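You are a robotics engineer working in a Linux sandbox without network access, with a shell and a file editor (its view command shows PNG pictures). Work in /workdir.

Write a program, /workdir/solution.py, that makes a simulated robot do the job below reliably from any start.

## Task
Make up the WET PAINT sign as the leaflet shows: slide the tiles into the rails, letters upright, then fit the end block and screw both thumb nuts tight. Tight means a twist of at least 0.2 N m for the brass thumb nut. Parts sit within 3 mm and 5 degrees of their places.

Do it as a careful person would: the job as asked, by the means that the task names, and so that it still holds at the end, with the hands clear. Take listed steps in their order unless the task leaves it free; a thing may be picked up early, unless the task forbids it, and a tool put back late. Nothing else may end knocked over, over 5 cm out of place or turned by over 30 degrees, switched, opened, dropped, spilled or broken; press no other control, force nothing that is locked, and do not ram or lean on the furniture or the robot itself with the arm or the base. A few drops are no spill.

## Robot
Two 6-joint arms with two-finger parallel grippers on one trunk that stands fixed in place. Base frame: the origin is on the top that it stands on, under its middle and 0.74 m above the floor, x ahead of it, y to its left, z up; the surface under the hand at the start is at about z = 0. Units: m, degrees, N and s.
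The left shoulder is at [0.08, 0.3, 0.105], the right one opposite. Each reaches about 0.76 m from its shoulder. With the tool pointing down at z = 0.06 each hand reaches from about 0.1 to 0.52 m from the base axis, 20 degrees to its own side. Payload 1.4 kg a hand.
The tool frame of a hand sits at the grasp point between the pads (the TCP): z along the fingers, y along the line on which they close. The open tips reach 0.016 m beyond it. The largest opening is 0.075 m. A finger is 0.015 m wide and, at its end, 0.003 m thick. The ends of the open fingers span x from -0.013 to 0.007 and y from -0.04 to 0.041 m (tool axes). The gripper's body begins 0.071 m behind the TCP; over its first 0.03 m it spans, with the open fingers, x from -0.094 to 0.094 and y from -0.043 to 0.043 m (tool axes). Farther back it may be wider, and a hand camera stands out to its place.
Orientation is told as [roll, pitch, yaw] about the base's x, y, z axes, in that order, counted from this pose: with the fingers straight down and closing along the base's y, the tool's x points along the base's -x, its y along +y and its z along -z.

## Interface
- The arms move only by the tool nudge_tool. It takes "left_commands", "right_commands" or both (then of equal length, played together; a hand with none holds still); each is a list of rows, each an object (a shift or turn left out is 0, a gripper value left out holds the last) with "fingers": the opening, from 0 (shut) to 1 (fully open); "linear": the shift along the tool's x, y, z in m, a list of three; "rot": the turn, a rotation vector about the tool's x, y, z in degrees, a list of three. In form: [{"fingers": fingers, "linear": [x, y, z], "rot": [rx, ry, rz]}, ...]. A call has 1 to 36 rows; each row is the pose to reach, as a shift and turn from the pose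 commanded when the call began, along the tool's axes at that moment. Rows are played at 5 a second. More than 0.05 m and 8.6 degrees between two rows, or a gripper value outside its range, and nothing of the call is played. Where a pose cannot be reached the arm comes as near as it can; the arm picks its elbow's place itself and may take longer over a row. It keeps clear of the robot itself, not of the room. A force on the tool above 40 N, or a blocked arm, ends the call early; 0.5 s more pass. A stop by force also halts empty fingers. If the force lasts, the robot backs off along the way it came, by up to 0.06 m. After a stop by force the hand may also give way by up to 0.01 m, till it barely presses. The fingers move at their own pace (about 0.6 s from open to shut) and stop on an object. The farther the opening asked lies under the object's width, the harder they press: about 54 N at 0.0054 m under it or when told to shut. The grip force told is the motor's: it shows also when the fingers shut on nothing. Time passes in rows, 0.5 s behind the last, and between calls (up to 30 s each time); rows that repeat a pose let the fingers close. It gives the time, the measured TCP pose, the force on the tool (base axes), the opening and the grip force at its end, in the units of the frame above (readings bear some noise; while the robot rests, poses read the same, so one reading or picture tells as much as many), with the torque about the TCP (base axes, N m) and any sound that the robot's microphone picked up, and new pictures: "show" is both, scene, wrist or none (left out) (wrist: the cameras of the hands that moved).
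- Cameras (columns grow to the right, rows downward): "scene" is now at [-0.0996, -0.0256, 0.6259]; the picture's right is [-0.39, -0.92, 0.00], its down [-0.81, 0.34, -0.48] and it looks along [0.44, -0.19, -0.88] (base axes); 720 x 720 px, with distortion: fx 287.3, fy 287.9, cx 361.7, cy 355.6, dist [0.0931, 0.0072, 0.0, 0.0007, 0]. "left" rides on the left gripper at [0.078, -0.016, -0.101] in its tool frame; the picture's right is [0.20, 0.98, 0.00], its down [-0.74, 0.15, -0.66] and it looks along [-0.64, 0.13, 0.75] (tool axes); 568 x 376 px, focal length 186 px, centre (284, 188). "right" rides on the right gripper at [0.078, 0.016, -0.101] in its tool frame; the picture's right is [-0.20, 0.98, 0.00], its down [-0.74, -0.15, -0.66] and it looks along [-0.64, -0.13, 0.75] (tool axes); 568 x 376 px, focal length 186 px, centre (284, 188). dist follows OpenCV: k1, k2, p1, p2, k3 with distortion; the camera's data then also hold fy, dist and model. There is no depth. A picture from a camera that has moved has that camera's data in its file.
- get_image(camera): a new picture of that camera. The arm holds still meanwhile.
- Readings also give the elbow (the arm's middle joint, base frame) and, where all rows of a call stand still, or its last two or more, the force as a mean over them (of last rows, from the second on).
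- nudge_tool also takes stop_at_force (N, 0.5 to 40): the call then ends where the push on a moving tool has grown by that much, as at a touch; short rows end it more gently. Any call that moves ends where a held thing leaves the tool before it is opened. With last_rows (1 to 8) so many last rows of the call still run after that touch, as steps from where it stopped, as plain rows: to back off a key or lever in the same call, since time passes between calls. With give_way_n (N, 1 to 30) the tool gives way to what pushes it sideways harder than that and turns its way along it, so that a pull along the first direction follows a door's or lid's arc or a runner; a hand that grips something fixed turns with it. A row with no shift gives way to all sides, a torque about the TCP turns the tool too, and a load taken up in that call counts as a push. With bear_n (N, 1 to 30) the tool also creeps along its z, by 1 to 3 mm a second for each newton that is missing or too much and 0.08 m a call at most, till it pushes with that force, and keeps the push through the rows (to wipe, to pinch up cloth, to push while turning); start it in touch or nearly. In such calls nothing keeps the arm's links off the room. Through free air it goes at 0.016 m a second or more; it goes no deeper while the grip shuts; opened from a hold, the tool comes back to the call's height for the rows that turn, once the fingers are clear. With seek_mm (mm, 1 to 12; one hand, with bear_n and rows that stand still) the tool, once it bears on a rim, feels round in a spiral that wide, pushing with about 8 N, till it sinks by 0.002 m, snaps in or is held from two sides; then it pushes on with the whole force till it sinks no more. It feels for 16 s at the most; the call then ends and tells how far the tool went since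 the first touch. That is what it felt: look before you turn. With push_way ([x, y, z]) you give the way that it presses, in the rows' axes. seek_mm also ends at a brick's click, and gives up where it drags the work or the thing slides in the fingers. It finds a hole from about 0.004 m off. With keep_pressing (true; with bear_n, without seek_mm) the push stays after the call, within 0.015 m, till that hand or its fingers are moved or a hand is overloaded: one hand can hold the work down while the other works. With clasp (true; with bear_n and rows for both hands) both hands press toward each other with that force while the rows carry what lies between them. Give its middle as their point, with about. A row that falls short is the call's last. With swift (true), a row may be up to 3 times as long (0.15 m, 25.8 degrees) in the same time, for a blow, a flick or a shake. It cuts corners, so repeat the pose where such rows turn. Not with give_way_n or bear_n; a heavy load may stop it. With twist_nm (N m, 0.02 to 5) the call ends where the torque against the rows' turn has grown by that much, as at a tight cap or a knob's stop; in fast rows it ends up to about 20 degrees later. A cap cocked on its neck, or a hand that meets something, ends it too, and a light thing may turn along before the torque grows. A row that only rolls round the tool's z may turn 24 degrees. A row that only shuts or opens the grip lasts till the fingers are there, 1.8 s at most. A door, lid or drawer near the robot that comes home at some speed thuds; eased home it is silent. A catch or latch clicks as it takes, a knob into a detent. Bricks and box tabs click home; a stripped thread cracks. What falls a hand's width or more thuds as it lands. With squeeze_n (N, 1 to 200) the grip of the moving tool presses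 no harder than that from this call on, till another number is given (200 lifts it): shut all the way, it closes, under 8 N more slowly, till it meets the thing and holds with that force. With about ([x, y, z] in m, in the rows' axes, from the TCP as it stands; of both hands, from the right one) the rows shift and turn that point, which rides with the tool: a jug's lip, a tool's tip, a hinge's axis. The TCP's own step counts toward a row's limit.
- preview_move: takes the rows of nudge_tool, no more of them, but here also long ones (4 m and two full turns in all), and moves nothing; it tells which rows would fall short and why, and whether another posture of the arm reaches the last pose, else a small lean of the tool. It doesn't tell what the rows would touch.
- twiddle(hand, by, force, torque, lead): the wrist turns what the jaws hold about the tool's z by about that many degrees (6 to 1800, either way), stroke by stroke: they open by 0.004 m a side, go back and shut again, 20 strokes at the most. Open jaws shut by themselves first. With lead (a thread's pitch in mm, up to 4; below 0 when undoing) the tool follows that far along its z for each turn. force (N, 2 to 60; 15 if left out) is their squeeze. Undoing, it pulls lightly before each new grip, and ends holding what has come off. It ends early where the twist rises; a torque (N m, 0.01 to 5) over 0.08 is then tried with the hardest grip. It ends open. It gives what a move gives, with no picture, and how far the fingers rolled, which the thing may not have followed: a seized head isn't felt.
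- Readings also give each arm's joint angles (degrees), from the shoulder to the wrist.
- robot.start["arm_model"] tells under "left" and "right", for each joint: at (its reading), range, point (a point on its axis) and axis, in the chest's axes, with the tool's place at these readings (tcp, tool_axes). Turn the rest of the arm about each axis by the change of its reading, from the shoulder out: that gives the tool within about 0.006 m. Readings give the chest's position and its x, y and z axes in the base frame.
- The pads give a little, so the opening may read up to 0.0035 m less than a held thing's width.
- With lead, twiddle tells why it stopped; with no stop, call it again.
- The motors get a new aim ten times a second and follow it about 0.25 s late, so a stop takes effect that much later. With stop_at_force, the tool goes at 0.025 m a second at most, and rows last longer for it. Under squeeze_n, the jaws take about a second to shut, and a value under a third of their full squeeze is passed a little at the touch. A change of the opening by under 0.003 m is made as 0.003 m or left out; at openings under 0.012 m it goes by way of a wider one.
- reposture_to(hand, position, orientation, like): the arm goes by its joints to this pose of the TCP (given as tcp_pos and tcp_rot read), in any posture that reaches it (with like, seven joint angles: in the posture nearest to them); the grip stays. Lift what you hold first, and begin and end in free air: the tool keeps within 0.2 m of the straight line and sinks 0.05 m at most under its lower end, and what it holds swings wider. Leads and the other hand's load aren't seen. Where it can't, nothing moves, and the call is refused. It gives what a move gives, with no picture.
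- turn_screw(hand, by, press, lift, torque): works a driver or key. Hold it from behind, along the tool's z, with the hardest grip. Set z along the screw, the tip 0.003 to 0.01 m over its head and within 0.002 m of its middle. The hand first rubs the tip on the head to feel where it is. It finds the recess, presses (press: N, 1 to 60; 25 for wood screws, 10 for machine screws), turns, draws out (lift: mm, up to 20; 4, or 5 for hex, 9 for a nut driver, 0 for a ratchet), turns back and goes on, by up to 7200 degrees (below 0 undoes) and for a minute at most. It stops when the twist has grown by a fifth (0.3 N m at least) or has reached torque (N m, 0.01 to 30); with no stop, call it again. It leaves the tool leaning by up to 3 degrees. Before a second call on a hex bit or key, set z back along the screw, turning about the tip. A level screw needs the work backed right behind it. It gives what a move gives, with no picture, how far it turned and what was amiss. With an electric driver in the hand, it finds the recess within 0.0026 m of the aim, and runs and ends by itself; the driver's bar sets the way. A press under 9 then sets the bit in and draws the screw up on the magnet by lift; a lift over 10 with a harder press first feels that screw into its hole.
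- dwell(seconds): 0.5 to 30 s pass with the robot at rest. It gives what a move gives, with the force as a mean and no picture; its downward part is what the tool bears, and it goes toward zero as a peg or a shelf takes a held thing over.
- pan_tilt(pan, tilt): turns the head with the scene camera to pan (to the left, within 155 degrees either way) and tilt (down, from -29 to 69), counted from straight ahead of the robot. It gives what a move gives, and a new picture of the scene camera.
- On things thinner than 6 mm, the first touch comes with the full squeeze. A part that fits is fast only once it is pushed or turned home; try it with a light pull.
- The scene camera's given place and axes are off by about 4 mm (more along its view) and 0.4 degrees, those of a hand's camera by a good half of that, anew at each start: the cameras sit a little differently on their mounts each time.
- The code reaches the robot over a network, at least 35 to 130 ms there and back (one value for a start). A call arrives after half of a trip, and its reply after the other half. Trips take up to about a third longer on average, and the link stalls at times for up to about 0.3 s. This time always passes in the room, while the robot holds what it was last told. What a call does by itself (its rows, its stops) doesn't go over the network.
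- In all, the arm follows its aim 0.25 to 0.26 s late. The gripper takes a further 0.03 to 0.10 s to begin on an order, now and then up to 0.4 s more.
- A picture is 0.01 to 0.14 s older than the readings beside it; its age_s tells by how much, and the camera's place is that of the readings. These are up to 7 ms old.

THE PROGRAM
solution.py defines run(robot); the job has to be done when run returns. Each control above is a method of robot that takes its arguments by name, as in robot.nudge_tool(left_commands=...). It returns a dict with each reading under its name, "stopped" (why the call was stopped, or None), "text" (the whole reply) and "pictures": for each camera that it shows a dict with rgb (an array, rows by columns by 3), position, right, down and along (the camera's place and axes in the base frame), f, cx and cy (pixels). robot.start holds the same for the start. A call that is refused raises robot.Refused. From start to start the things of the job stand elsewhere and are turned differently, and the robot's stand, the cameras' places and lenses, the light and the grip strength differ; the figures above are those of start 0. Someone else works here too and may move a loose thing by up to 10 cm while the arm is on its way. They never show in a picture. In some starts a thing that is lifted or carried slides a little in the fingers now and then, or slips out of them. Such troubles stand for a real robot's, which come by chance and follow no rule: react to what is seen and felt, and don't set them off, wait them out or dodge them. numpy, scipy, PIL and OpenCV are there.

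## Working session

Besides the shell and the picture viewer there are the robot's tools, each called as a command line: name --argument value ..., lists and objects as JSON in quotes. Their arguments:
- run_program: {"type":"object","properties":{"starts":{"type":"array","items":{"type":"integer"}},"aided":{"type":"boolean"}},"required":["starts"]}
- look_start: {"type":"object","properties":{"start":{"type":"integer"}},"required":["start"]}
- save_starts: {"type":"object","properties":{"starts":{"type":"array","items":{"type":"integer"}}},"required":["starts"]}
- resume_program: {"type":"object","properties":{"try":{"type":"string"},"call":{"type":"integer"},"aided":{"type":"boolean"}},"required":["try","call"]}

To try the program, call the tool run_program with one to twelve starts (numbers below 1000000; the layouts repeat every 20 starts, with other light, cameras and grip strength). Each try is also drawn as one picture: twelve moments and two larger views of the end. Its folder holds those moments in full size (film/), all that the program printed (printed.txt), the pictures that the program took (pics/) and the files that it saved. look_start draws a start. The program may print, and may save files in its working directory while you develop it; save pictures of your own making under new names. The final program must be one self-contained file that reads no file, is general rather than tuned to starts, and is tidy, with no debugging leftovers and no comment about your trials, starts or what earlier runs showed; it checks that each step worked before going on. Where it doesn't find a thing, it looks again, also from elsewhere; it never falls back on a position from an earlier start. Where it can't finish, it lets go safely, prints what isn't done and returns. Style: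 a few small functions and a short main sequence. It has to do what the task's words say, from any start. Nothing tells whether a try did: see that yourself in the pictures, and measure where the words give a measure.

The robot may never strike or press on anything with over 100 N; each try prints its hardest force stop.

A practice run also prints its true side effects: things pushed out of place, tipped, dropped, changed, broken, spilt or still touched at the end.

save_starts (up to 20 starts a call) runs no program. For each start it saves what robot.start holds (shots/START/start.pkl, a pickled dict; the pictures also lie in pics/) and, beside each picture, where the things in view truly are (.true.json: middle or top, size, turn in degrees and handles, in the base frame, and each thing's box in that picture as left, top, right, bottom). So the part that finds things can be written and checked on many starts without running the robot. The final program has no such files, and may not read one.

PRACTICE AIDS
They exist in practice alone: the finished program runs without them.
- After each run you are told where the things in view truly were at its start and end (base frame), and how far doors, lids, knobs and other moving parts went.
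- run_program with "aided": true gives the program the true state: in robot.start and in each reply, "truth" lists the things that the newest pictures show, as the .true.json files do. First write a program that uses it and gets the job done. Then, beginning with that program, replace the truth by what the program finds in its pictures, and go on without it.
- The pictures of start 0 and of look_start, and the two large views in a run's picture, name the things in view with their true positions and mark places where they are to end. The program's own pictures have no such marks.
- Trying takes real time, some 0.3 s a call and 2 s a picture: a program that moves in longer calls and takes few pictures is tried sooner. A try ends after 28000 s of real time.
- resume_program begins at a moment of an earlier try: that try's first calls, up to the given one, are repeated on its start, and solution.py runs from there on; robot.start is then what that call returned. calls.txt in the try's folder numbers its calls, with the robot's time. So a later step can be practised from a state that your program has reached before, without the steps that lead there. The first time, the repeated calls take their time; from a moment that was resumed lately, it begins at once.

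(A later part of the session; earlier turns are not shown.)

run_program --starts '[901,904,906,907,911,913,915,919]' --aided true

```text
start 901: the program ran to its end; ended at 1605 s after 858 calls; force stops 0; side effects: none; picture: runs/086_start901/film.png
truly, at the start (base frame, m): railed sign board middle [0.308, -0.21, 0.019], turned 116.0 degrees; diamond tile middle [0.452, 0.074, 0.011], turned -91.0 degrees; letter w tile middle [0.451, -0.458, 0.011], turned -90.0 degrees; letter e tile middle [0.368, 0.166, 0.011], turned -91.0 degrees; letter t tile middle [0.28, 0.077, 0.011], turned -91.0 degrees; diamond tile middle [0.365, -0.534, 0.011], turned -90.0 degrees; letter p tile middle [0.282, 0.167, 0.011], turned -91.0 degrees; letter a tile middle [0.451, -0.533, 0.011], turned -90.0 degrees; letter i tile middle [0.454, 0.164, 0.011], turned -91.0 degrees; letter n tile middle [0.366, 0.076, 0.011], turned -91.0 degrees; letter t tile middle [0.365, -0.459, 0.011], turned -90.0 degrees; end block middle [0.395, -0.611, 0.01], turned -90.0 degrees; brass thumb nut middle [0.299, -0.514, 0.011], turned -6.0 degrees; brass thumb nut middle [0.123, -0.431, 0.007], turned 46.0 degrees; end block tray middle [0.365, -0.537, 0.007], turned -90.0 degrees; tile tray middle [0.367, 0.121, 0.007], turned -91.0 degrees
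truly, at the end (base frame, m): railed sign board middle [0.309, -0.208, 0.019], turned 116.0 degrees; diamond tile middle [0.315, -0.304, 0.021], turned 116.0 degrees; letter w tile middle [0.296, -0.265, 0.021], turned 116.0 degrees; letter e tile middle [0.277, -0.225, 0.021], turned 116.0 degrees; letter t tile middle [0.258, -0.185, 0.021], turned 116.0 degrees; diamond tile middle [0.239, -0.146, 0.021], turned 116.0 degrees; letter p tile middle [0.38, -0.273, 0.021], turned 116.0 degrees; letter a tile middle [0.361, -0.234, 0.021], turned 116.0 degrees; letter i tile middle [0.342, -0.194, 0.021], turned 116.0 degrees; letter n tile middle [0.323, -0.154, 0.021], turned 116.0 degrees; letter t tile middle [0.304, -0.114, 0.021], turned 116.0 degrees; end block middle [0.25, -0.086, 0.02], turned -64.0 degrees; brass thumb nut middle [0.183, -0.117, 0.033], turned -71.0 degrees; brass thumb nut middle [0.317, -0.053, 0.033], turned -54.0 degrees; end block tray middle [0.365, -0.537, 0.007], turned -90.0 degrees; orange t-shirt middle [0.297, -0.84, 0.035], its own corners (two of the hem, then the upper outer ends) [[0.216, -0.835, 0.002], [0.292, -0.817, 0.001], [0.313, -0.938, 0.001], [0.236, -0.767, 0.003]], the middle of its top edge [0.389, -0.893, 0.002], 17% lying open

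start 904: the program ran to its end; ended at 2082 s after 1181 calls; force stops 0; side effects: none; picture: runs/086_start904/film.png
truly, at the start (base frame, m): railed sign board middle [0.393, -0.105, 0.019], turned 87.0 degrees; diamond tile middle [0.418, 0.169, 0.011], turned -85.0 degrees; letter w tile middle [0.438, -0.38, 0.011], turned -89.0 degrees; letter e tile middle [0.325, 0.252, 0.011], turned -85.0 degrees; letter t tile middle [0.247, 0.155, 0.011], turned -85.0 degrees; diamond tile middle [0.354, -0.457, 0.011], turned -89.0 degrees; letter p tile middle [0.239, 0.244, 0.011], turned -85.0 degrees; letter a tile middle [0.44, -0.455, 0.011], turned -89.0 degrees; letter i tile middle [0.411, 0.259, 0.011], turned -85.0 degrees; letter n tile middle [0.333, 0.162, 0.011], turned -85.0 degrees; letter t tile middle [0.352, -0.382, 0.011], turned -89.0 degrees; end block middle [0.386, -0.533, 0.01], turned -89.0 degrees; brass thumb nut middle [0.247, -0.275, 0.007], turned -129.0 degrees; tile tray middle [0.329, 0.207, 0.007], turned -85.0 degrees; end block tray middle [0.354, -0.46, 0.007], turned -89.0 degrees; wet paint sign leaflet middle [0.623, -0.082, 0.133], turned -90.0 degrees
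truly, at the end (base frame, m): railed sign board middle [0.394, -0.106, 0.019], turned 86.0 degrees; diamond tile middle [0.352, -0.192, 0.021], turned 86.0 degrees; letter w tile middle [0.355, -0.148, 0.021], turned 86.0 degrees; letter e tile middle [0.358, -0.104, 0.021], turned 86.0 degrees; letter t tile middle [0.36, -0.06, 0.021], turned 86.0 degrees; diamond tile middle [0.363, -0.016, 0.021], turned 86.0 degrees; letter p tile middle [0.424, -0.196, 0.021], turned 87.0 degrees; letter a tile middle [0.427, -0.152, 0.021], turned 87.0 degrees; letter i tile middle [0.43, -0.109, 0.021], turned 87.0 degrees; letter n tile middle [0.433, -0.065, 0.021], turned 87.0 degrees; letter t tile middle [0.435, -0.021, 0.021], turned 87.0 degrees; end block middle [0.403, 0.03, 0.02], turned -94.0 degrees; brass thumb nut middle [0.329, 0.035, 0.033], turned 168.0 degrees; brass thumb nut middle [0.477, 0.025, 0.033], turned -165.0 degrees; orange t-shirt middle [0.297, -0.74, 0.035], its own corners (two of the hem, then the upper outer ends) [[0.216, -0.735, 0.002], [0.292, -0.717, 0.001], [0.313, -0.838, 0.001], [0.236, -0.667, 0.003]], the middle of its top edge [0.389, -0.793, 0.002], 17% lying open; end block tray middle [0.354, -0.46, 0.007], turned -89.0 degrees

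start 906: the program ran to its end; ended at 1603 s after 886 calls; force stops 0; side effects: none; picture: runs/086_start906/film.png
truly, at the start (base frame, m): railed sign board middle [0.333, -0.097, 0.019], turned -81.0 degrees; diamond tile middle [0.449, 0.19, 0.011], turned -100.0 degrees; letter w tile middle [0.484, -0.4, 0.011], turned -89.0 degrees; letter e tile middle [0.38, 0.294, 0.011], turned -100.0 degrees; letter t tile middle [0.28, 0.221, 0.011], turned -100.0 degrees; diamond tile middle [0.399, -0.477, 0.011], turned -89.0 degrees; letter p tile middle [0.296, 0.309, 0.011], turned -100.0 degrees; letter a tile middle [0.485, -0.475, 0.011], turned -89.0 degrees; letter i tile middle [0.465, 0.279, 0.011], turned -100.0 degrees; letter n tile middle [0.364, 0.205, 0.011], turned -100.0 degrees; letter t tile middle [0.398, -0.402, 0.011], turned -89.0 degrees; end block middle [0.431, -0.553, 0.01], turned -89.0 degrees; brass thumb nut middle [0.233, -0.313, 0.007], turned 47.0 degrees; brass thumb nut middle [0.286, -0.418, 0.011], turned 158.0 degrees; tile tray middle [0.372, 0.25, 0.007], turned -100.0 degrees; end block tray middle [0.399, -0.48, 0.007], turned -89.0 degrees
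truly, at the end (base frame, m): railed sign board middle [0.333, -0.096, 0.019], turned -81.0 degrees; diamond tile middle [0.382, -0.177, 0.021], turned -81.0 degrees; letter w tile middle [0.362, -0.047, 0.021], turned -81.0 degrees; letter e tile middle [0.369, -0.09, 0.021], turned -81.0 degrees; letter t tile middle [0.311, -0.188, 0.021], turned -81.0 degrees; diamond tile middle [0.354, -0.003, 0.021], turned -81.0 degrees; letter p tile middle [0.284, -0.014, 0.021], turned -81.0 degrees; letter a tile middle [0.291, -0.058, 0.021], turned -81.0 degrees; letter i tile middle [0.297, -0.101, 0.021], turned -81.0 degrees; letter n tile middle [0.304, -0.145, 0.021], turned -81.0 degrees; letter t tile middle [0.375, -0.134, 0.021], turned -81.0 degrees; end block middle [0.355, -0.231, 0.02], turned -81.0 degrees; brass thumb nut middle [0.428, -0.22, 0.033], turned 119.0 degrees; brass thumb nut middle [0.281, -0.243, 0.033], turned -133.0 degrees; orange t-shirt middle [0.297, -0.74, 0.035], its own corners (two of the hem, then the upper outer ends) [[0.216, -0.735, 0.002], [0.292, -0.717, 0.001], [0.313, -0.838, 0.001], [0.236, -0.667, 0.003]], the middle of its top edge [0.389, -0.793, 0.002], 17% lying open; end block tray middle [0.399, -0.48, 0.007], turned -89.0 degrees

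start 907: the program ran to its end; ended at 1850 s after 1081 calls; force stops 0; side effects: none; picture: runs/086_start907/film.png
truly, at the start (base frame, m): railed sign board middle [0.253, -0.006, 0.019], turned -161.0 degrees; diamond tile middle [0.35, 0.264, 0.011], turned -94.0 degrees; letter w tile middle [0.378, -0.375, 0.011], turned -95.0 degrees; letter e tile middle [0.27, 0.359, 0.011], turned -94.0 degrees; letter t tile middle [0.179, 0.275, 0.011], turned -94.0 degrees; diamond tile middle [0.286, -0.442, 0.011], turned -95.0 degrees; letter p tile middle [0.184, 0.365, 0.011], turned -94.0 degrees; letter a tile middle [0.371, -0.449, 0.011], turned -95.0 degrees; letter i tile middle [0.356, 0.354, 0.011], turned -94.0 degrees; letter n tile middle [0.264, 0.27, 0.011], turned -94.0 degrees; letter t tile middle [0.293, -0.367, 0.011], turned -95.0 degrees; end block middle [0.309, -0.521, 0.01], turned -95.0 degrees; brass thumb nut middle [0.206, -0.232, 0.007], turned -95.0 degrees; tile tray middle [0.267, 0.314, 0.007], turned -94.0 degrees; wet paint sign leaflet middle [0.554, -0.183, 0.133], turned -91.0 degrees; end block tray middle [0.286, -0.445, 0.007], turned -95.0 degrees
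truly, at the end (base frame, m): railed sign board middle [0.253, -0.005, 0.019], turned -162.0 degrees; diamond tile middle [0.349, -0.012, 0.021], turned -162.0 degrees; letter w tile middle [0.307, -0.025, 0.021], turned -162.0 degrees; letter e tile middle [0.265, -0.039, 0.021], turned -162.0 degrees; letter t tile middle [0.223, -0.053, 0.021], turned -162.0 degrees; diamond tile middle [0.181, -0.066, 0.021], turned -162.0 degrees; letter p tile middle [0.326, 0.057, 0.021], turned -162.0 degrees; letter a tile middle [0.284, 0.043, 0.021], turned -162.0 degrees; letter i tile middle [0.242, 0.03, 0.021], turned -162.0 degrees; letter n tile middle [0.201, 0.016, 0.021], turned -162.0 degrees; letter t tile middle [0.159, 0.002, 0.021], turned -162.0 degrees; end block middle [0.123, -0.047, 0.02], turned 18.0 degrees; brass thumb nut middle [0.1, 0.023, 0.033], turned -47.0 degrees; brass thumb nut middle [0.146, -0.118, 0.033], turned -106.0 degrees; orange t-shirt middle [0.247, -0.69, 0.035], its own corners (two of the hem, then the upper outer ends) [[0.166, -0.685, 0.002], [0.242, -0.667, 0.001], [0.263, -0.788, 0.001], [0.186, -0.617, 0.003]], the middle of its top edge [0.339, -0.743, 0.002], 17% lying open; end block tray middle [0.286, -0.445, 0.007], turned -95.0 degrees

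start 911: the program ran to its end; ended at 1686 s after 907 calls; force stops 0; side effects: none; picture: runs/086_start911/film.png
truly, at the start (base frame, m): railed sign board middle [0.304, -0.133, 0.019], turned -105.0 degrees; diamond tile middle [0.443, 0.147, 0.011], turned -94.0 degrees; letter w tile middle [0.414, -0.374, 0.011], turned -84.0 degrees; letter e tile middle [0.363, 0.243, 0.011], turned -94.0 degrees; letter t tile middle [0.272, 0.159, 0.011], turned -94.0 degrees; diamond tile middle [0.337, -0.459, 0.011], turned -84.0 degrees; letter p tile middle [0.278, 0.249, 0.011], turned -94.0 degrees; letter a tile middle [0.422, -0.449, 0.011], turned -84.0 degrees; letter i tile middle [0.449, 0.237, 0.011], turned -94.0 degrees; letter n tile middle [0.358, 0.153, 0.011], turned -94.0 degrees; letter t tile middle [0.329, -0.384, 0.011], turned -84.0 degrees; end block middle [0.376, -0.532, 0.01], turned -84.0 degrees; brass thumb nut middle [0.234, -0.379, 0.011], turned 81.0 degrees; tile tray middle [0.361, 0.198, 0.007], turned -94.0 degrees; end block tray middle [0.337, -0.462, 0.007], turned -84.0 degrees; wet paint sign leaflet middle [0.631, -0.107, 0.133], turned -90.0 degrees
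truly, at the end (base frame, m): railed sign board middle [0.307, -0.136, 0.019], turned -104.0 degrees; diamond tile middle [0.321, -0.229, 0.021], turned -104.0 degrees; letter w tile middle [0.353, -0.101, 0.021], turned -104.0 degrees; letter e tile middle [0.342, -0.143, 0.021], turned -104.0 degrees; letter t tile middle [0.251, -0.212, 0.021], turned -104.0 degrees; diamond tile middle [0.363, -0.058, 0.021], turned -104.0 degrees; letter p tile middle [0.294, -0.041, 0.021], turned -104.0 degrees; letter a tile middle [0.283, -0.084, 0.021], turned -104.0 degrees; letter i tile middle [0.272, -0.127, 0.021], turned -104.0 degrees; letter n tile middle [0.262, -0.169, 0.021], turned -104.0 degrees; letter t tile middle [0.331, -0.186, 0.021], turned -104.0 degrees; end block middle [0.275, -0.269, 0.02], turned -104.0 degrees; brass thumb nut middle [0.346, -0.286, 0.033], turned 129.0 degrees; brass thumb nut middle [0.203, -0.251, 0.033], turned -1.0 degrees; orange t-shirt middle [0.297, -0.74, 0.035], its own corners (two of the hem, then the upper outer ends) [[0.216, -0.735, 0.002], [0.292, -0.717, 0.001], [0.313, -0.838, 0.001], [0.236, -0.667, 0.003]], the middle of its top edge [0.389, -0.793, 0.002], 17% lying open; end block tray middle [0.337, -0.462, 0.007], turned -84.0 degrees

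start 913: the program ran to its end; ended at 1603 s after 872 calls; force stops 0; side effects: none; picture: runs/086_start913/film.png
truly, at the start (base frame, m): railed sign board middle [0.352, -0.094, 0.019], turned -88.0 degrees; diamond tile middle [0.452, 0.188, 0.011], turned -92.0 degrees; letter w tile middle [0.449, -0.359, 0.011], turned -98.0 degrees; letter e tile middle [0.369, 0.281, 0.011], turned -92.0 degrees; letter t tile middle [0.28, 0.194, 0.011], turned -92.0 degrees; diamond tile middle [0.353, -0.421, 0.011], turned -98.0 degrees; letter p tile middle [0.283, 0.284, 0.011], turned -92.0 degrees; letter a tile middle [0.439, -0.433, 0.011], turned -98.0 degrees; letter i tile middle [0.455, 0.278, 0.011], turned -92.0 degrees; letter n tile middle [0.366, 0.191, 0.011], turned -92.0 degrees; letter t tile middle [0.364, -0.347, 0.011], turned -98.0 degrees; end block middle [0.372, -0.502, 0.01], turned -98.0 degrees; brass thumb nut middle [0.191, -0.237, 0.007], turned 44.0 degrees; brass thumb nut middle [0.264, -0.411, 0.011], turned 82.0 degrees; tile tray middle [0.368, 0.236, 0.007], turned -92.0 degrees; end block tray middle [0.353, -0.424, 0.007], turned -98.0 degrees
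truly, at the end (base frame, m): railed sign board middle [0.352, -0.093, 0.019], turned -88.0 degrees; diamond tile middle [0.392, -0.179, 0.021], turned -88.0 degrees; letter w tile middle [0.387, -0.047, 0.021], turned -88.0 degrees; letter e tile middle [0.388, -0.091, 0.021], turned -88.0 degrees; letter t tile middle [0.32, -0.182, 0.021], turned -88.0 degrees; diamond tile middle [0.385, -0.003, 0.021], turned -88.0 degrees; letter p tile middle [0.313, -0.006, 0.021], turned -88.0 degrees; letter a tile middle [0.315, -0.05, 0.021], turned -88.0 degrees; letter i tile middle [0.316, -0.094, 0.021], turned -88.0 degrees; letter n tile middle [0.318, -0.138, 0.021], turned -88.0 degrees; letter t tile middle [0.39, -0.135, 0.021], turned -88.0 degrees; end block middle [0.357, -0.23, 0.02], turned -88.0 degrees; brass thumb nut middle [0.432, -0.227, 0.033], turned 100.0 degrees; brass thumb nut middle [0.284, -0.233, 0.033], turned 140.0 degrees; orange t-shirt middle [0.297, -0.74, 0.035], its own corners (two of the hem, then the upper outer ends) [[0.216, -0.735, 0.002], [0.292, -0.717, 0.001], [0.313, -0.838, 0.001], [0.236, -0.667, 0.003]], the middle of its top edge [0.389, -0.793, 0.002], 17% lying open; end block tray middle [0.353, -0.424, 0.007], turned -98.0 degrees

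start 915: the program ran to its end; ended at 1727 s after 909 calls; force stops 0; side effects: none; picture: runs/086_start915/film.png
truly, at the start (base frame, m): railed sign board middle [0.361, -0.089, 0.019], turned -93.0 degrees; diamond tile middle [0.398, 0.186, 0.011], turned -101.0 degrees; letter w tile middle [0.472, -0.393, 0.011], turned -85.0 degrees; letter e tile middle [0.331, 0.291, 0.011], turned -101.0 degrees; letter t tile middle [0.229, 0.22, 0.011], turned -101.0 degrees; diamond tile middle [0.393, -0.475, 0.011], turned -85.0 degrees; letter p tile middle [0.247, 0.308, 0.011], turned -101.0 degrees; letter a tile middle [0.479, -0.468, 0.011], turned -85.0 degrees; letter i tile middle [0.416, 0.274, 0.011], turned -101.0 degrees; letter n tile middle [0.313, 0.203, 0.011], turned -101.0 degrees; letter t tile middle [0.386, -0.4, 0.011], turned -85.0 degrees; end block middle [0.429, -0.549, 0.01], turned -85.0 degrees; brass thumb nut middle [0.159, -0.239, 0.007], turned 120.0 degrees; tile tray middle [0.322, 0.247, 0.007], turned -101.0 degrees; end block tray middle [0.393, -0.478, 0.007], turned -85.0 degrees; orange t-shirt middle [0.297, -0.74, 0.035], its own corners (two of the hem, then the upper outer ends) [[0.216, -0.735, 0.002], [0.292, -0.717, 0.001], [0.313, -0.838, 0.001], [0.236, -0.667, 0.003]], the middle of its top edge [0.389, -0.793, 0.002], 17% lying open
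truly, at the end (base frame, m): railed sign board middle [0.361, -0.089, 0.019], turned -94.0 degrees; diamond tile middle [0.391, -0.178, 0.021], turned -94.0 degrees; letter w tile middle [0.399, -0.046, 0.021], turned -94.0 degrees; letter e tile middle [0.397, -0.09, 0.021], turned -94.0 degrees; letter t tile middle [0.319, -0.174, 0.021], turned -94.0 degrees; diamond tile middle [0.402, -0.002, 0.021], turned -94.0 degrees; letter p tile middle [0.33, 0.002, 0.021], turned -94.0 degrees; letter a tile middle [0.328, -0.042, 0.021], turned -94.0 degrees; letter i tile middle [0.325, -0.086, 0.021], turned -94.0 degrees; letter n tile middle [0.322, -0.13, 0.021], turned -94.0 degrees; letter t tile middle [0.394, -0.134, 0.021], turned -94.0 degrees; end block middle [0.352, -0.225, 0.02], turned -93.0 degrees; brass thumb nut middle [0.426, -0.23, 0.033], turned 173.0 degrees; brass thumb nut middle [0.278, -0.221, 0.033], turned 143.0 degrees; orange t-shirt middle [0.297, -0.74, 0.035], its own corners (two of the hem, then the upper outer ends) [[0.216, -0.735, 0.002], [0.292, -0.717, 0.001], [0.313, -0.838, 0.001], [0.236, -0.667, 0.003]], the middle of its top edge [0.389, -0.793, 0.002], 17% lying open; end block tray middle [0.393, -0.478, 0.007], turned -85.0 degrees

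start 919: the program ran to its end; ended at 1691 s after 868 calls; force stops 0; side effects: none; picture: runs/086_start919/film.png
truly, at the start (base frame, m): railed sign board middle [0.263, -0.023, 0.019], turned -27.0 degrees; diamond tile middle [0.437, 0.287, 0.011], turned -101.0 degrees; letter w tile middle [0.439, -0.3, 0.011], turned -90.0 degrees; letter e tile middle [0.371, 0.393, 0.011], turned -101.0 degrees; letter t tile middle [0.268, 0.322, 0.011], turned -101.0 degrees; diamond tile middle [0.352, -0.374, 0.011], turned -90.0 degrees; letter p tile middle [0.286, 0.41, 0.011], turned -101.0 degrees; letter a tile middle [0.438, -0.375, 0.011], turned -90.0 degrees; letter i tile middle [0.455, 0.376, 0.011], turned -101.0 degrees; letter n tile middle [0.353, 0.305, 0.011], turned -101.0 degrees; letter t tile middle [0.353, -0.299, 0.011], turned -90.0 degrees; end block middle [0.381, -0.451, 0.01], turned -90.0 degrees; brass thumb nut middle [0.247, -0.224, 0.007], turned 31.0 degrees; brass thumb nut middle [0.247, -0.317, 0.011], turned 1.0 degrees; tile tray middle [0.362, 0.349, 0.007], turned -101.0 degrees; end block tray middle [0.352, -0.377, 0.007], turned -90.0 degrees
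truly, at the end (base frame, m): railed sign board middle [0.262, -0.022, 0.019], turned -26.0 degrees; diamond tile middle [0.356, -0.029, 0.021], turned -26.0 degrees; letter w tile middle [0.238, 0.03, 0.021], turned -26.0 degrees; letter e tile middle [0.278, 0.01, 0.021], turned -26.0 degrees; letter t tile middle [0.324, -0.093, 0.021], turned -26.0 degrees; diamond tile middle [0.199, 0.049, 0.021], turned -26.0 degrees; letter p tile middle [0.167, -0.015, 0.021], turned -26.0 degrees; letter a tile middle [0.206, -0.034, 0.021], turned -26.0 degrees; letter i tile middle [0.245, -0.054, 0.021], turned -26.0 degrees; letter n tile middle [0.285, -0.074, 0.021], turned -26.0 degrees; letter t tile middle [0.317, -0.009, 0.021], turned -26.0 degrees; end block middle [0.385, -0.083, 0.02], turned -26.0 degrees; brass thumb nut middle [0.417, -0.017, 0.033], turned -83.0 degrees; brass thumb nut middle [0.352, -0.149, 0.033], turned -60.0 degrees; orange t-shirt middle [0.297, -0.64, 0.035], its own corners (two of the hem, then the upper outer ends) [[0.216, -0.635, 0.002], [0.292, -0.617, 0.001], [0.313, -0.738, 0.001], [0.236, -0.567, 0.003]], the middle of its top edge [0.389, -0.693, 0.002], 17% lying open; end block tray middle [0.352, -0.377, 0.007], turned -90.0 degrees
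```

```bash
cd /workdir && cp tmp/final_v10.py solution.py && for d in runs/086_*; do echo $d; grep -h "TEST\|wring\|^tile\|^a thumb\|^the end\|^pushing\|Not done\|!! sound" $d/out.txt | cut -c1-220; done
```

```text
runs/086_start901
  wring 0.45/0.09
  wring 0.36/0.09
  wring 0.41/0.07
  wring 0.43/0.07
TEST nut 74.1 free [0.02, 0.03, 0.01] twists [0.15, 0.24, 0.16, 0.14, 0.05, 0.15, 0.22] tool -8.7 nut/board yaw ([-71.0], [116.0]) -> ([-71.0], [116.0])
TEST nut -74.1 free [0.03, 0.01, 0.01] twists [0.21, 0.27, 0.41] tool -1.0 nut/board yaw ([-54.0], [116.0]) -> ([-54.0], [116.0])
runs/086_start904
tile 2 of PAINT: the A is not where it was
  wring 0.42/0.06
  wring 0.38/0.06
  wring 0.26/0.09
  wring 0.56/0.09
  wring 0.36/0.09
TEST nut 74.1 free [-0.03, 0.05, 0.03] twists [0.16, 0.2, 0.22, 0.13, 0.12, 0.04, 0.14] tool -9.4 nut/board yaw ([168.0], [86.0]) -> ([168.0], [86.0])
TEST nut -74.1 free [0.03, -0.01, 0.02] twists [0.02, 0.06, 0.2, 0.29, 0.21, 0.22, 0.18] tool -8.7 nut/board yaw ([-160.0], [86.0]) -> ([-164.0], [86.0])
runs/086_start906
  wring 0.36/0.07
  wring 0.45/0.07
  wring 0.46/0.07
  wring 0.45/0.07
TEST nut 74.1 free [0.02, 0.04, 0.03] twists [0.19, 0.36, 0.42] tool -1.2 nut/board yaw ([120.0], [-81.0]) -> ([119.0], [-81.0])
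TEST nut -74.1 free [0.0, 0.01, 0.0] twists [0.14, 0.25, 0.4, 0.44] tool -2.1 nut/board yaw ([-132.0], [-81.0]) -> ([-133.0], [-81.0])
runs/086_start907
tile 3 of PAINT: the I is not where it was
  wring 0.32/0.09
  wring 0.47/0.09
  wring 0.45/0.09
  wring 0.48/0.08
  wring 0.43/0.08
TEST nut 74.1 free [0.03, 0.01, -0.01] twists [0.11, 0.15, 0.11, 0.15, 0.21, 0.24, 0.31] tool -8.2 nut/board yaw ([-105.0], [-162.0]) -> ([-106.0], [-162.0])
TEST nut -74.1 free [0.04, 0.05, 0.03] twists [0.21, 0.31, 0.36, 0.36, 0.38, 0.28, 0.32] tool -8.1 nut/board yaw ([-46.0], [-162.0]) -> ([-47.0], [-162.0])
runs/086_start911
tile 1 of PAINT: the P has been moved
  wring 0.45/0.09
  wring 0.33/0.09
  wring 0.46/0.09
  wring 0.39/0.09
TEST nut 74.1 free [-0.01, 0.02, 0.03] twists [0.14, 0.19, 0.18, 0.21, 0.14, 0.18, 0.25] tool -8.4 nut/board yaw ([129.0], [-104.0]) -> ([129.0], [-104.0])
TEST nut -74.1 free [-0.01, -0.02, 0.04] twists [0.1, 0.19, 0.19, 0.21, 0.28, 0.32, 0.37] tool -7.8 nut/board yaw ([-1.0], [-104.0]) -> ([-1.0], [-104.0])
runs/086_start913
  wring 0.41/0.10
  wring 0.34/0.10
  wring 0.73/0.08
  wring 0.42/0.08
TEST nut 74.1 free [0.01, 0.01, 0.03] twists [0.18, 0.23, 0.12, 0.16, 0.11, 0.13, 0.15] tool -9.4 nut/board yaw ([100.0], [-88.0]) -> ([100.0], [-88.0])
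TEST nut -74.1 free [0.04, 0.01, 0.02] twists [0.21, 0.27, 0.32, 0.45] tool -2.8 nut/board yaw ([140.0], [-88.0]) -> ([140.0], [-88.0])
runs/086_start915
tile 3 of *WET*: the E is not where it was
  wring 0.48/0.08
  wring 0.47/0.08
  wring 0.47/0.08
  wring 0.49/0.08
TEST nut 74.1 free [0.03, 0.04, 0.04] twists [0.24, 0.36, 0.47] tool -1.3 nut/board yaw ([174.0], [-94.0]) -> ([173.0], [-94.0])
TEST nut -74.1 free [0.0, 0.0, 0.04] twists [0.17, 0.17, 0.18, 0.19, 0.25, 0.31, 0.34] tool -7.9 nut/board yaw ([143.0], [-94.0]) -> ([143.0], [-94.0])
runs/086_start919
tile 4 of PAINT: the N is not where it was
  wring 0.44/0.08
  wring 0.45/0.08
  wring 0.42/0.06
  wring 0.33/0.06
TEST nut 74.1 free [0.06, 0.01, 0.0] twists [0.18, 0.25, 0.27, 0.27, 0.26, 0.21, 0.24] tool -9.1 nut/board yaw ([-83.0], [-26.0]) -> ([-83.0], [-26.0])
TEST nut -74.1 free [-0.03, 0.0, 0.06] twists [0.12, 0.16, 0.18, 0.25, 0.23, 0.34, 0.43] tool -7.2 nut/board yaw ([-59.0], [-26.0]) -> ([-59.0], [-26.0])
```

```bash
cd /workdir && tail -60 runs/086_start904/out.txt | cut -c1-200; ls runs/086_start904 | head; ls runs/086_start904/pics | tail -40; cat dev/t_calls.py
```

```text
   settle left [-0.4  0.7 -0.7  0.   0.1  0.1] 12
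   settle left [-0.3  0.2  1.8  0.   0.  -0.2] 5
 L129 c937 l [ 0.8 -0.1  0.1  0.1  0.1  0. ]  held [-0.8  1.6  0.1 -0.  -0.  -0. ] 1.00 @[135.9 -74.6  30.4 -69.9] @[135.9 -74.6  30.4 -69.9]
 strokes left lean 24 [300. 180.]
 L130 c945 l [-1.2  0.2  0.9  0.1  0.1  0.2] >board:0.92 @[136.2 -74.5  31.4  -0.2]
   stroke twist 0.11
 L131 c951 l [ 1.1  1.9 -1.1  0.   0.   0.1] >board:0.91 @[136.1 -74.3  31.2   0. ]
   stroke twist 0.1
 L132 c958 l [-0.5 -0.4  0.5 -0.  -0.1 -0. ] >board:0.90 @[136.1 -74.3  31.    0.1]
   stroke twist 0.06
 L133 c967 l [ 0.   0.1  0.1  0.  -0.  -0. ] >board:0.88 @[136.  -74.2  30.8   0.1]
   stroke twist 0.08
 L134 c974 l [-0.2 -0.1 -0.3 -0.   0.  -0. ] >board:0.91 @[136.  -74.1  30.5   0.1]
   stroke twist 0.04
 L135 c981 l [ 0.   0.2 -0.4  0.   0.1  0. ] >board:0.91 @[136.  -74.1  30.1   0.2]
   stroke twist 0.11
 L136 c987 l [ 0.  -0.3  0.3 -0.1 -0.  -0. ] >board:0.91 @[135.9 -74.   29.9   0.1]
   stroke twist 0.03
 L137 c994 l [ 0.1 -0.   0.1  0.  -0.  -0.1] >board:0.91 @[136.  -74.   29.5   0.1]
   stroke twist 0.06
 L138 c1001 l [ 0.2  0.1  0.2  0.  -0.   0.1] >board:0.92 @[136.  -74.1  29.2   0.1]
   stroke twist 0.1
 L139 c1008 l [-0.4 -0.1 -0.4  0.   0.  -0.1] >board:0.91 @[135.9 -74.   28.9   0.1]
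   stroke twist 0.03
 L140 c1015 l [ 0.2  0.3 -0.3 -0.   0.   0. ] >board:0.90 @[135.9 -74.   28.6   0.1]
   stroke twist 0.09
 L141 c1022 l [-0.2 -0.5  0.5 -0.  -0.  -0. ] >board:0.92 @[135.8 -73.9  28.3   0.2]
   stroke twist 0.03
 L142 c1029 l [ 0.3  0.4 -0.3  0.   0.   0. ] >board:0.93 @[135.9 -74.   27.8   0.2]
   stroke twist 0.09
 L143 c1036 l [ 0.   0.1  0.1 -0.1 -0.   0. ] >board:0.91 @[136.  -74.   27.6   0.2]
   stroke twist 0.05
 L144 c1043 l [-0.  -0.2 -0.1 -0.   0.  -0. ] >board:0.91 @[136.  -74.1  27.2   0.1]
   stroke twist 0.04
 L145 c1049 l [ 0.   0.2  0.2 -0.  -0.  -0. ] >board:0.91 @[136.  -73.9  27.    0.1]
   stroke twist 0.1
 L146 c1057 l [ 0.1  0.1 -0.8  0.   0.1  0. ] >board:0.89 @[136.1 -74.   26.6   0.2]
   stroke twist 0.09
 L147 c1063 l [-0.1 -0.2  0.9 -0.1 -0.1  0. ] >board:0.89 @[135.9 -73.8  26.4   0.2]
   stroke twist 0.13
 L148 c1071 l [-0.2 -0.3 -0.1  0.  -0.  -0.1] >board:0.90 @[135.9 -73.9  26.1   0.1]
   stroke twist -0.09
  wring 0.26/0.09
 L149 c1092 l [ 0.2  0.4 -0.6  0.   0.1  0.1] >board:0.90 @[135.9 -74.   26.2   0.1]
   stroke twist -0.09
  wring 0.56/0.09
 L150 c1102 l [-0.2 -0.3  0.4 -0.1 -0.1 -0. ] >board:0.90 @[136.  -73.9  26.2   0.1]
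   stroke twist -0.07
  wring 0.36/0.09
 L151 c1118 l [-0.4 -0.9  0.2 -0.2 -0.  -0.3] >nut:0.89 @[136.  -73.2  26.7   0.2]
 strokes left lean 0 [330. 132.]
 L152 c1122 l [ 1.2  1.3 -0.  -0.1 -0.4  0.2] >board:0.94
 L153 c1124 l [-0.1 -0.3  0.2  0.   0.1 -0. ] >board:0.97
TEST nut 74.1 free [-0.03, 0.05, 0.03] twists [0.16, 0.2, 0.22, 0.13, 0.12, 0.04, 0.14] tool -9.4 nut/board yaw ([168.0], [86.0]) -> ([168.0], [86.0])
 strokes left lean 24 [300. 180.]
 L154 c1153 l [-0.9 -1.1  0.2 -0.1  0.2 -0.2] >board:0.95
 L155 c1155 l [ 0.1 -0.4 -0.3  0.   0.  -0. ] >board:0.90
TEST nut -74.1 free [0.03, -0.01, 0.02] twists [0.02, 0.06, 0.2, 0.29, 0.21, 0.22, 0.18] tool -8.7 nut/board yaw ([-160.0], [86.0]) -> ([-164.0], [86.0])
The sign is made up.
END t=2082 calls 1181 real 1293
calls.pkl
calls.txt
film
film.png
o001.jpg
o002.jpg
o003.jpg
o004.jpg
o005.jpg
o006.jpg
811_left.json
811_left.png
819_left.json
819_left.png
828_left.json
828_left.png
837_left.json
837_left.png
845_left.json
845_left.png
854_left.json
854_left.png
865_left.json
865_left.png
873_left.json
873_left.png
881_left.json
881_left.png
896_left.json
896_left.png
910_left.json
910_left.png
927_right.json
927_right.png
929_right.json
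929_right.png
939_right.json
939_right.png
956_left.json
956_left.png
958_left.json
958_left.png
968_left.json
968_left.png
970_left.json
970_left.png
976_left.json
976_left.png
996_left.json
996_left.png
import pickle,sys,re,glob,numpy as np
d=glob.glob(f'/workdir/runs/{sys.argv[1]}*')[0]; C=pickle.load(open(d+'/calls.pkl','rb')); a,b=int(sys.argv[2]),int(sys.argv[3])
for n,k,t in C:
    if a<=n<=b:
        h='left' if 'left_commands' in k else 'right'; r=k[h+'_commands']
        g=lambda s:re.search(h+'.'+s+r'[^:]*: *(.*)',t).group(1)[:60]
        odd=[l[:90] for l in t.split('\n') if 'stopped' in l or 'out of reach' in l]
        print(n,len(r),'rz%.0f'%r[-1]['rot'][2],'f%s'%('%.2f'%r[-1]['fingers'] if 'fingers' in r[-1] else '-'),g('tcp_pos'),g('tcp_rot'),'F',g('contact_force'),'T',g('wrist_torque'),'w',g('grip_width'),'j',g('joint angles').split(',')[-1],*odd)
```

```bash
cd /workdir && python3 dev/t_calls.py 086_start904 1071 1120 | cut -c1-230; echo; python3 dev/t_calls.py 086_start904 1152 1181 | cut -c1-230; sed -n '/def twist/,/^$/p;/def play/,/^$/p;/def fingers/,/^$/p' src/e_arm.py
```

```text
1072 1 rz-0 f- [0.4707, 0.0185, 0.0481] [-2.2, -24.4, 28.1] F [-2.9, 1.6, -0.7] T [-0.01, 0.01, 0.01] w 0.0421 j  62.4]
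1073 1 rz0 f- [0.4708, 0.0186, 0.0481] [-2.2, -24.4, 28.1] F [-1.3, 1.5, 0.7] T [0.04, 0.01, -0.01] w 0.0421 j  62.4]
1074 1 rz0 f- [0.4719, 0.0179, 0.0462] [-1.9, -24.5, 28.0] F [-2.5, 1.5, -0.4] T [-0.02, 0.03, -0.04] w 0.0421 j  62.3]
1075 1 rz0 f0.00 [0.4715, 0.0195, 0.0465] [-1.2, -24.5, 28.1] F [-0.6, 0.8, 0.3] T [-0.18, -0.12, 0.06] w 0.0254 j  62.8]
1076 24 rz110 f- [0.472, 0.0203, 0.046] [-1.4, -24.7, 27.2] F [-5.1, 5.7, -3.3] T [-0.04, -0.01, -0.09] w 0.0254 j  61.5] stopped in row 2 (left hand): the torque grew by the amount asked; the commanded pose is n
1077 4 rz3 f- [0.472, 0.0206, 0.0462] [-1.5, -24.8, 25.6] F [0.9, -0.3, 1.6] T [-0.05, 0.01, 0.1] w 0.0254 j  59.7]
1078 4 rz3 f- [0.4718, 0.0206, 0.0462] [-1.4, -24.9, 22.8] F [1.7, -1.8, 0.9] T [-0.12, -0.04, 0.11] w 0.0254 j  56.7]
1079 4 rz3 f- [0.4719, 0.0214, 0.0466] [-1.3, -24.9, 19.9] F [2.1, -2.2, 0.5] T [0.14, 0.0, 0.11] w 0.0254 j  53.7]
1080 4 rz3 f- [0.4717, 0.0215, 0.0467] [-1.1, -24.9, 17.2] F [0.3, -2.4, 0.3] T [0.11, 0.03, 0.25] w 0.0254 j  50.9]
1081 4 rz3 f- [0.4717, 0.0219, 0.0466] [-1.1, -24.7, 14.3] F [2.0, -1.8, 1.3] T [-0.13, -0.01, 0.21] w 0.0254 j  47.8]
1082 4 rz3 f- [0.4716, 0.0223, 0.0463] [-1.1, -24.9, 10.8] F [0.3, -0.5, 0.0] T [0.18, 0.05, 0.18] w 0.0254 j  44.1]
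1083 4 rz3 f- [0.4716, 0.0226, 0.0464] [-1.1, -24.6, 8.7] F [0.1, -0.4, -0.6] T [-0.03, -0.07, 0.26] w 0.0254 j  41.8]
1084 4 rz3 f- [0.4715, 0.0229, 0.0463] [-1.0, -24.8, 4.8] F [2.2, -1.4, 1.1] T [-0.12, 0.1, 0.14] w 0.0254 j  37.9]
1085 4 rz3 f- [0.4714, 0.0232, 0.0461] [-1.1, -24.5, 2.0] F [0.4, -0.8, 0.6] T [-0.04, -0.03, 0.17] w 0.0254 j  34.9]
1086 4 rz3 f- [0.4713, 0.0234, 0.0462] [-1.1, -24.6, -1.2] F [2.4, -1.9, 1.1] T [0.0, 0.05, 0.17] w 0.0254 j  31.7]
1087 4 rz3 f- [0.4714, 0.0236, 0.0462] [-1.0, -24.5, -4.0] F [1.8, -1.9, 1.3] T [0.21, -0.01, 0.18] w 0.0254 j  28.9]
1088 4 rz3 f- [0.4712, 0.0236, 0.0462] [-0.9, -24.5, -7.1] F [2.0, -1.1, -0.1] T [-0.12, 0.03, 0.13] w 0.0254 j  25.8]
1089 4 rz3 f- [0.4713, 0.0239, 0.0462] [-0.9, -24.3, -10.1] F [1.3, -2.3, 0.9] T [-0.07, 0.17, 0.21] w 0.0254 j  22.9]
1090 1 rz-0 f0.56 [0.4712, 0.0236, 0.0465] [-0.7, -24.4, -10.6] F [0.4, -1.2, 1.9] T [0.09, 0.05, 0.15] w 0.0425 j  22.5]
1091 9 rz-36 f- [0.4724, 0.0178, 0.05] [-2.9, -24.2, 28.8] F [8.2, -6.0, 2.2] T [0.02, 0.14, -0.07] w 0.0425 j  62.7]
1093 1 rz0 f- [0.4718, 0.0183, 0.0491] [-2.6, -24.1, 28.7] F [-1.0, 1.2, -0.2] T [-0.05, 0.0, -0.02] w 0.0425 j  62.7]
1094 1 rz1 f- [0.4699, 0.0169, 0.0482] [-1.9, -24.7, 28.1] F [-2.5, 3.2, 1.0] T [-0.07, 0.0, -0.02] w 0.0425 j  62.8]
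1095 1 rz-0 f0.00 [0.4699, 0.0188, 0.0486] [-1.3, -24.9, 27.8] F [2.3, -1.2, 1.8] T [0.23, 0.27, -0.06] w 0.0254 j  62.6]
1096 24 rz109 f- [0.471, 0.0203, 0.0483] [-1.4, -24.7, 24.2] F [-1.8, 2.6, -1.8] T [0.05, -0.08, -0.09] w 0.0254 j  58.3] stopped in row 3 (left hand): the torque grew by the amount asked; the commanded pose is n
1097 4 rz3 f- [0.4713, 0.0208, 0.0484] [-1.5, -24.8, 23.3] F [2.1, -2.8, 1.0] T [0.2, 0.14, 0.21] w 0.0254 j  57.3]
1098 4 rz3 f- [0.4712, 0.0207, 0.0484] [-1.8, -25.0, 21.4] F [2.5, -3.0, 0.9] T [0.13, 0.07, 0.41] w 0.0254 j  55.1]
1099 4 rz3 f- [0.4714, 0.0211, 0.0483] [-1.8, -24.8, 19.5] F [1.3, -3.0, 0.4] T [0.23, 0.03, 0.56] w 0.0254 j  52.9]
1100 1 rz-0 f0.56 [0.4704, 0.0205, 0.049] [-1.4, -25.0, 16.5] F [6.8, -5.0, 1.9] T [0.06, 0.06, 0.05] w 0.0425 j  50.1]
1101 3 rz-12 f- [0.4722, 0.0182, 0.0496] [-2.7, -24.2, 29.0] F [1.9, 0.0, 0.2] T [-0.01, 0.03, -0.04] w 0.0425 j  63.0]
1103 1 rz0 f- [0.4719, 0.018, 0.0494] [-2.6, -24.2, 28.9] F [-1.6, 1.9, -0.1] T [-0.04, 0.0, -0.01] w 0.0425 j  63.0]
1104 1 rz1 f- [0.4718, 0.0184, 0.0484] [-2.1, -24.6, 28.3] F [3.5, -2.5, 2.2] T [0.01, 0.05, -0.03] w 0.0425 j  62.6]
1105 1 rz0 f- [0.4717, 0.0189, 0.0473] [-1.9, -24.5, 28.0] F [1.3, -0.7, 0.5] T [0.03, 0.03, -0.02] w 0.0425 j  62.3]
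1106 1 rz0 f0.00 [0.4712, 0.0191, 0.0464] [-1.4, -24.5, 27.8] F [-0.4, 0.2, 0.2] T [0.18, 0.25, 0.03] w 0.0254 j  62.3]
1107 24 rz109 f- [0.4725, 0.0213, 0.0463] [-1.4, -24.9, 23.8] F [-3.8, 3.2, -2.7] T [0.0, -0.14, -0.07] w 0.0254 j  57.7] stopped in row 3 (left hand): the torque grew by the amount asked; the commanded pose is n
1108 4 rz3 f- [0.4723, 0.0213, 0.0465] [-1.4, -25.0, 22.5] F [1.4, -1.1, 0.4] T [0.06, 0.07, 0.13] w 0.0254 j  56.3]
1109 4 rz3 f- [0.4723, 0.0216, 0.0464] [-1.4, -25.0, 19.7] F [3.1, -2.2, 1.8] T [0.09, 0.07, 0.15] w 0.0254 j  53.3]
1110 4 rz3 f- [0.4722, 0.0221, 0.0462] [-1.4, -25.2, 16.3] F [0.6, -2.3, 1.3] T [0.19, 0.2, 0.15] w 0.0254 j  49.7]
1111 4 rz3 f- [0.4721, 0.0221, 0.0462] [-1.3, -24.9, 14.0] F [1.6, -1.3, -0.1] T [-0.1, -0.03, 0.2] w 0.0254 j  47.3]
1112 4 rz3 f- [0.4721, 0.0225, 0.0462] [-1.2, -24.8, 10.9] F [1.4, -1.6, 1.1] T [-0.11, -0.03, 0.15] w 0.0254 j  44.1]
1113 4 rz3 f- [0.4719, 0.0224, 0.0464] [-1.2, -24.6, 8.8] F [1.9, -2.0, 0.0] T [0.02, 0.14, 0.36] w 0.0254 j  41.9]
1114 4 rz3 f- [0.4719, 0.0229, 0.0462] [-1.1, -24.8, 5.1] F [-0.2, -1.0, 0.0] T [0.08, 0.01, 0.15] w 0.0254 j  38.1]
1115 1 rz0 f0.45 [0.4721, 0.0226, 0.0465] [-1.2, -24.6, 3.9] F [0.8, -1.4, -0.2] T [-0.02, 0.02, 0.09] w 0.0331 j  36.8]
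1116 3 rz-1 f- [0.4719, 0.0233, 0.0695] [-1.1, -24.4, 4.3] F [-2.4, 2.0, -2.7] T [-0.03, -0.11, 0.08] w 0.0331 j  37.2]
1119 1 rz0 f0.56 [0.4717, 0.0232, 0.0697] [-0.9, -24.4, 3.7] F [-1.7, 0.9, -0.6] T [0.03, 0.0, 0.0] w 0.0421 j  36.8]

1152 24 rz-12 f0.56 [0.4698, 0.022, 0.0674] [-1.3, -24.8, -12.3] F [0.9, -0.5, 1.7] T [0.05, 0.08, -0.05] w 0.0421 j  20.8]
1154 2 rz-0 f- [0.4706, 0.022, 0.0545] [-1.4, -25.0, -12.2] F [5.6, -4.2, 1.8] T [0.07, 0.1, 0.0] w 0.0421 j  20.8]
1156 1 rz-0 f- [0.4703, 0.0221, 0.0501] [-1.3, -24.8, -12.2] F [3.6, -3.5, 1.2] T [0.01, 0.08, -0.02] w 0.0421 j  20.8]
1157 1 rz-0 f- [0.4719, 0.0247, 0.0473] [-1.1, -24.8, -12.0] F [-3.0, 2.4, 0.3] T [0.02, 0.09, 0.07] w 0.0421 j  20.8]
1158 1 rz0 f- [0.472, 0.0236, 0.0469] [-0.7, -25.1, -12.1] F [3.7, -3.1, 1.4] T [-0.03, 0.16, -0.05] w 0.0421 j  20.9]
1159 3 rz2 f- [0.4735, 0.025, 0.0457] [-0.5, -25.2, -13.9] F [-3.4, 1.6, -0.6] T [0.04, -0.02, 0.03] w 0.0421 j  19.1]
1160 3 rz2 f- [0.474, 0.0246, 0.046] [-0.3, -25.7, -15.7] F [2.2, -1.2, 1.6] T [0.1, 0.07, -0.01] w 0.0421 j  17.3]
1161 3 rz2 f- [0.474, 0.0242, 0.046] [0.0, -25.7, -17.7] F [-0.4, 0.2, 0.5] T [0.01, -0.03, 0.02] w 0.0421 j  15.4]
1162 1 rz0 f0.00 [0.4741, 0.0241, 0.046] [-0.3, -25.6, -17.9] F [2.1, -1.0, 0.9] T [0.15, 0.13, -0.03] w 0.0254 j  15.1]
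1164 4 rz1 f- [0.4743, 0.0241, 0.0459] [-0.3, -25.6, -18.7] F [0.1, -0.1, 0.3] T [-0.17, -0.06, 0.02] w 0.0254 j  14.3]
1165 4 rz1 f- [0.4744, 0.0241, 0.0459] [-0.4, -25.7, -19.9] F [2.2, -1.5, 1.1] T [-0.16, 0.06, 0.06] w 0.0254 j  13.2]
1166 4 rz1 f- [0.4749, 0.0242, 0.0463] [-0.5, -25.6, -21.1] F [1.3, -2.1, 1.3] T [0.0, 0.03, 0.2] w 0.0254 j  11.9]
1167 4 rz1 f- [0.4749, 0.024, 0.0463] [-0.5, -25.6, -22.0] F [0.4, -0.8, 1.3] T [0.06, 0.03, 0.29] w 0.0254 j  11.1]
1168 4 rz1 f- [0.4748, 0.0238, 0.046] [-0.5, -25.6, -23.5] F [1.8, -1.2, 2.4] T [-0.09, 0.09, 0.21] w 0.0254 j  9.6]
1169 4 rz1 f- [0.4748, 0.0237, 0.046] [-0.4, -25.5, -25.2] F [2.1, -0.5, 0.7] T [0.02, 0.15, 0.22] w 0.0254 j  8.0]
1170 4 rz1 f- [0.475, 0.0242, 0.046] [-0.5, -25.5, -26.6] F [1.4, -1.1, 2.0] T [-0.01, 0.02, 0.18] w 0.0254 j  6.6]
1172 1 rz0 f0.45 [0.4752, 0.0243, 0.0462] [-0.4, -25.5, -27.8] F [1.1, -1.2, 0.1] T [0.01, 0.0, 0.1] w 0.0331 j  5.5]
1173 3 rz-1 f- [0.4749, 0.0249, 0.0663] [-0.3, -25.1, -27.7] F [-1.2, 0.5, -1.9] T [-0.05, -0.05, 0.01] w 0.0331 j  5.5]
1175 1 rz-0 f0.55 [0.4747, 0.0245, 0.0668] [-0.2, -25.1, -27.8] F [1.5, -0.6, -0.6] T [-0.04, 0.0, 0.0] w 0.0413 j  5.5]
1176 3 rz0 f- [0.4741, 0.0253, 0.089] [-0.2, -24.9, -27.8] F [-5.2, 2.3, -3.8] T [-0.06, -0.06, 0.01] w 0.0413 j  5.5]
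1178 36 rz-105 f- [0.1035, 0.4978, 0.1604] [1.3, -1.7, 79.2] F [2.0, 4.2, 3.4] T [0.0, 0.04, 0.1] w 0.0413 j  2.2]
1179 7 rz-21 f- [0.0192, 0.5564, 0.162] [1.4, -1.7, 100.6] F [1.4, -5.5, -4.5] T [0.04, 0.0, 0.03] w 0.0413 j  2.2]
1180 1 rz-0 f1.00 [0.0196, 0.5569, 0.1619] [1.4, -1.8, 100.7] F [0.3, -1.3, -1.2] T [0.0, 0.01, -0.03] w 0.0749 j  2.3]
    def play(self, aims, opening=None, **options):
        """Commands a list of poses, as read. Tells whether a twist stopped them; any other stop is Trouble."""
        for first in range(0, len(aims), 36):
            part = aims[first:first + 36]
            reply = self.robot.nudge_tool(**self.commands(part, opening), **options)
            self.take(reply)
            self.barred = "out of reach" in reply["text"]
            self.aim = self.read if reply["stopped"] or self.barred else part[-1]
            if self.held and self.opening < self.held.shape.size[0] - 6 * MM:
                self.held = None
                raise Trouble(f"a part slipped out of the {self.hand} hand")
            if reply["stopped"] and "twist_nm" in options and "torque grew" in reply["stopped"]:
                return True
            if reply["stopped"]:
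                raise Trouble(reply["stopped"])
        return False

    def fingers(self, opening):
        self.play([self.aim], opening)
```

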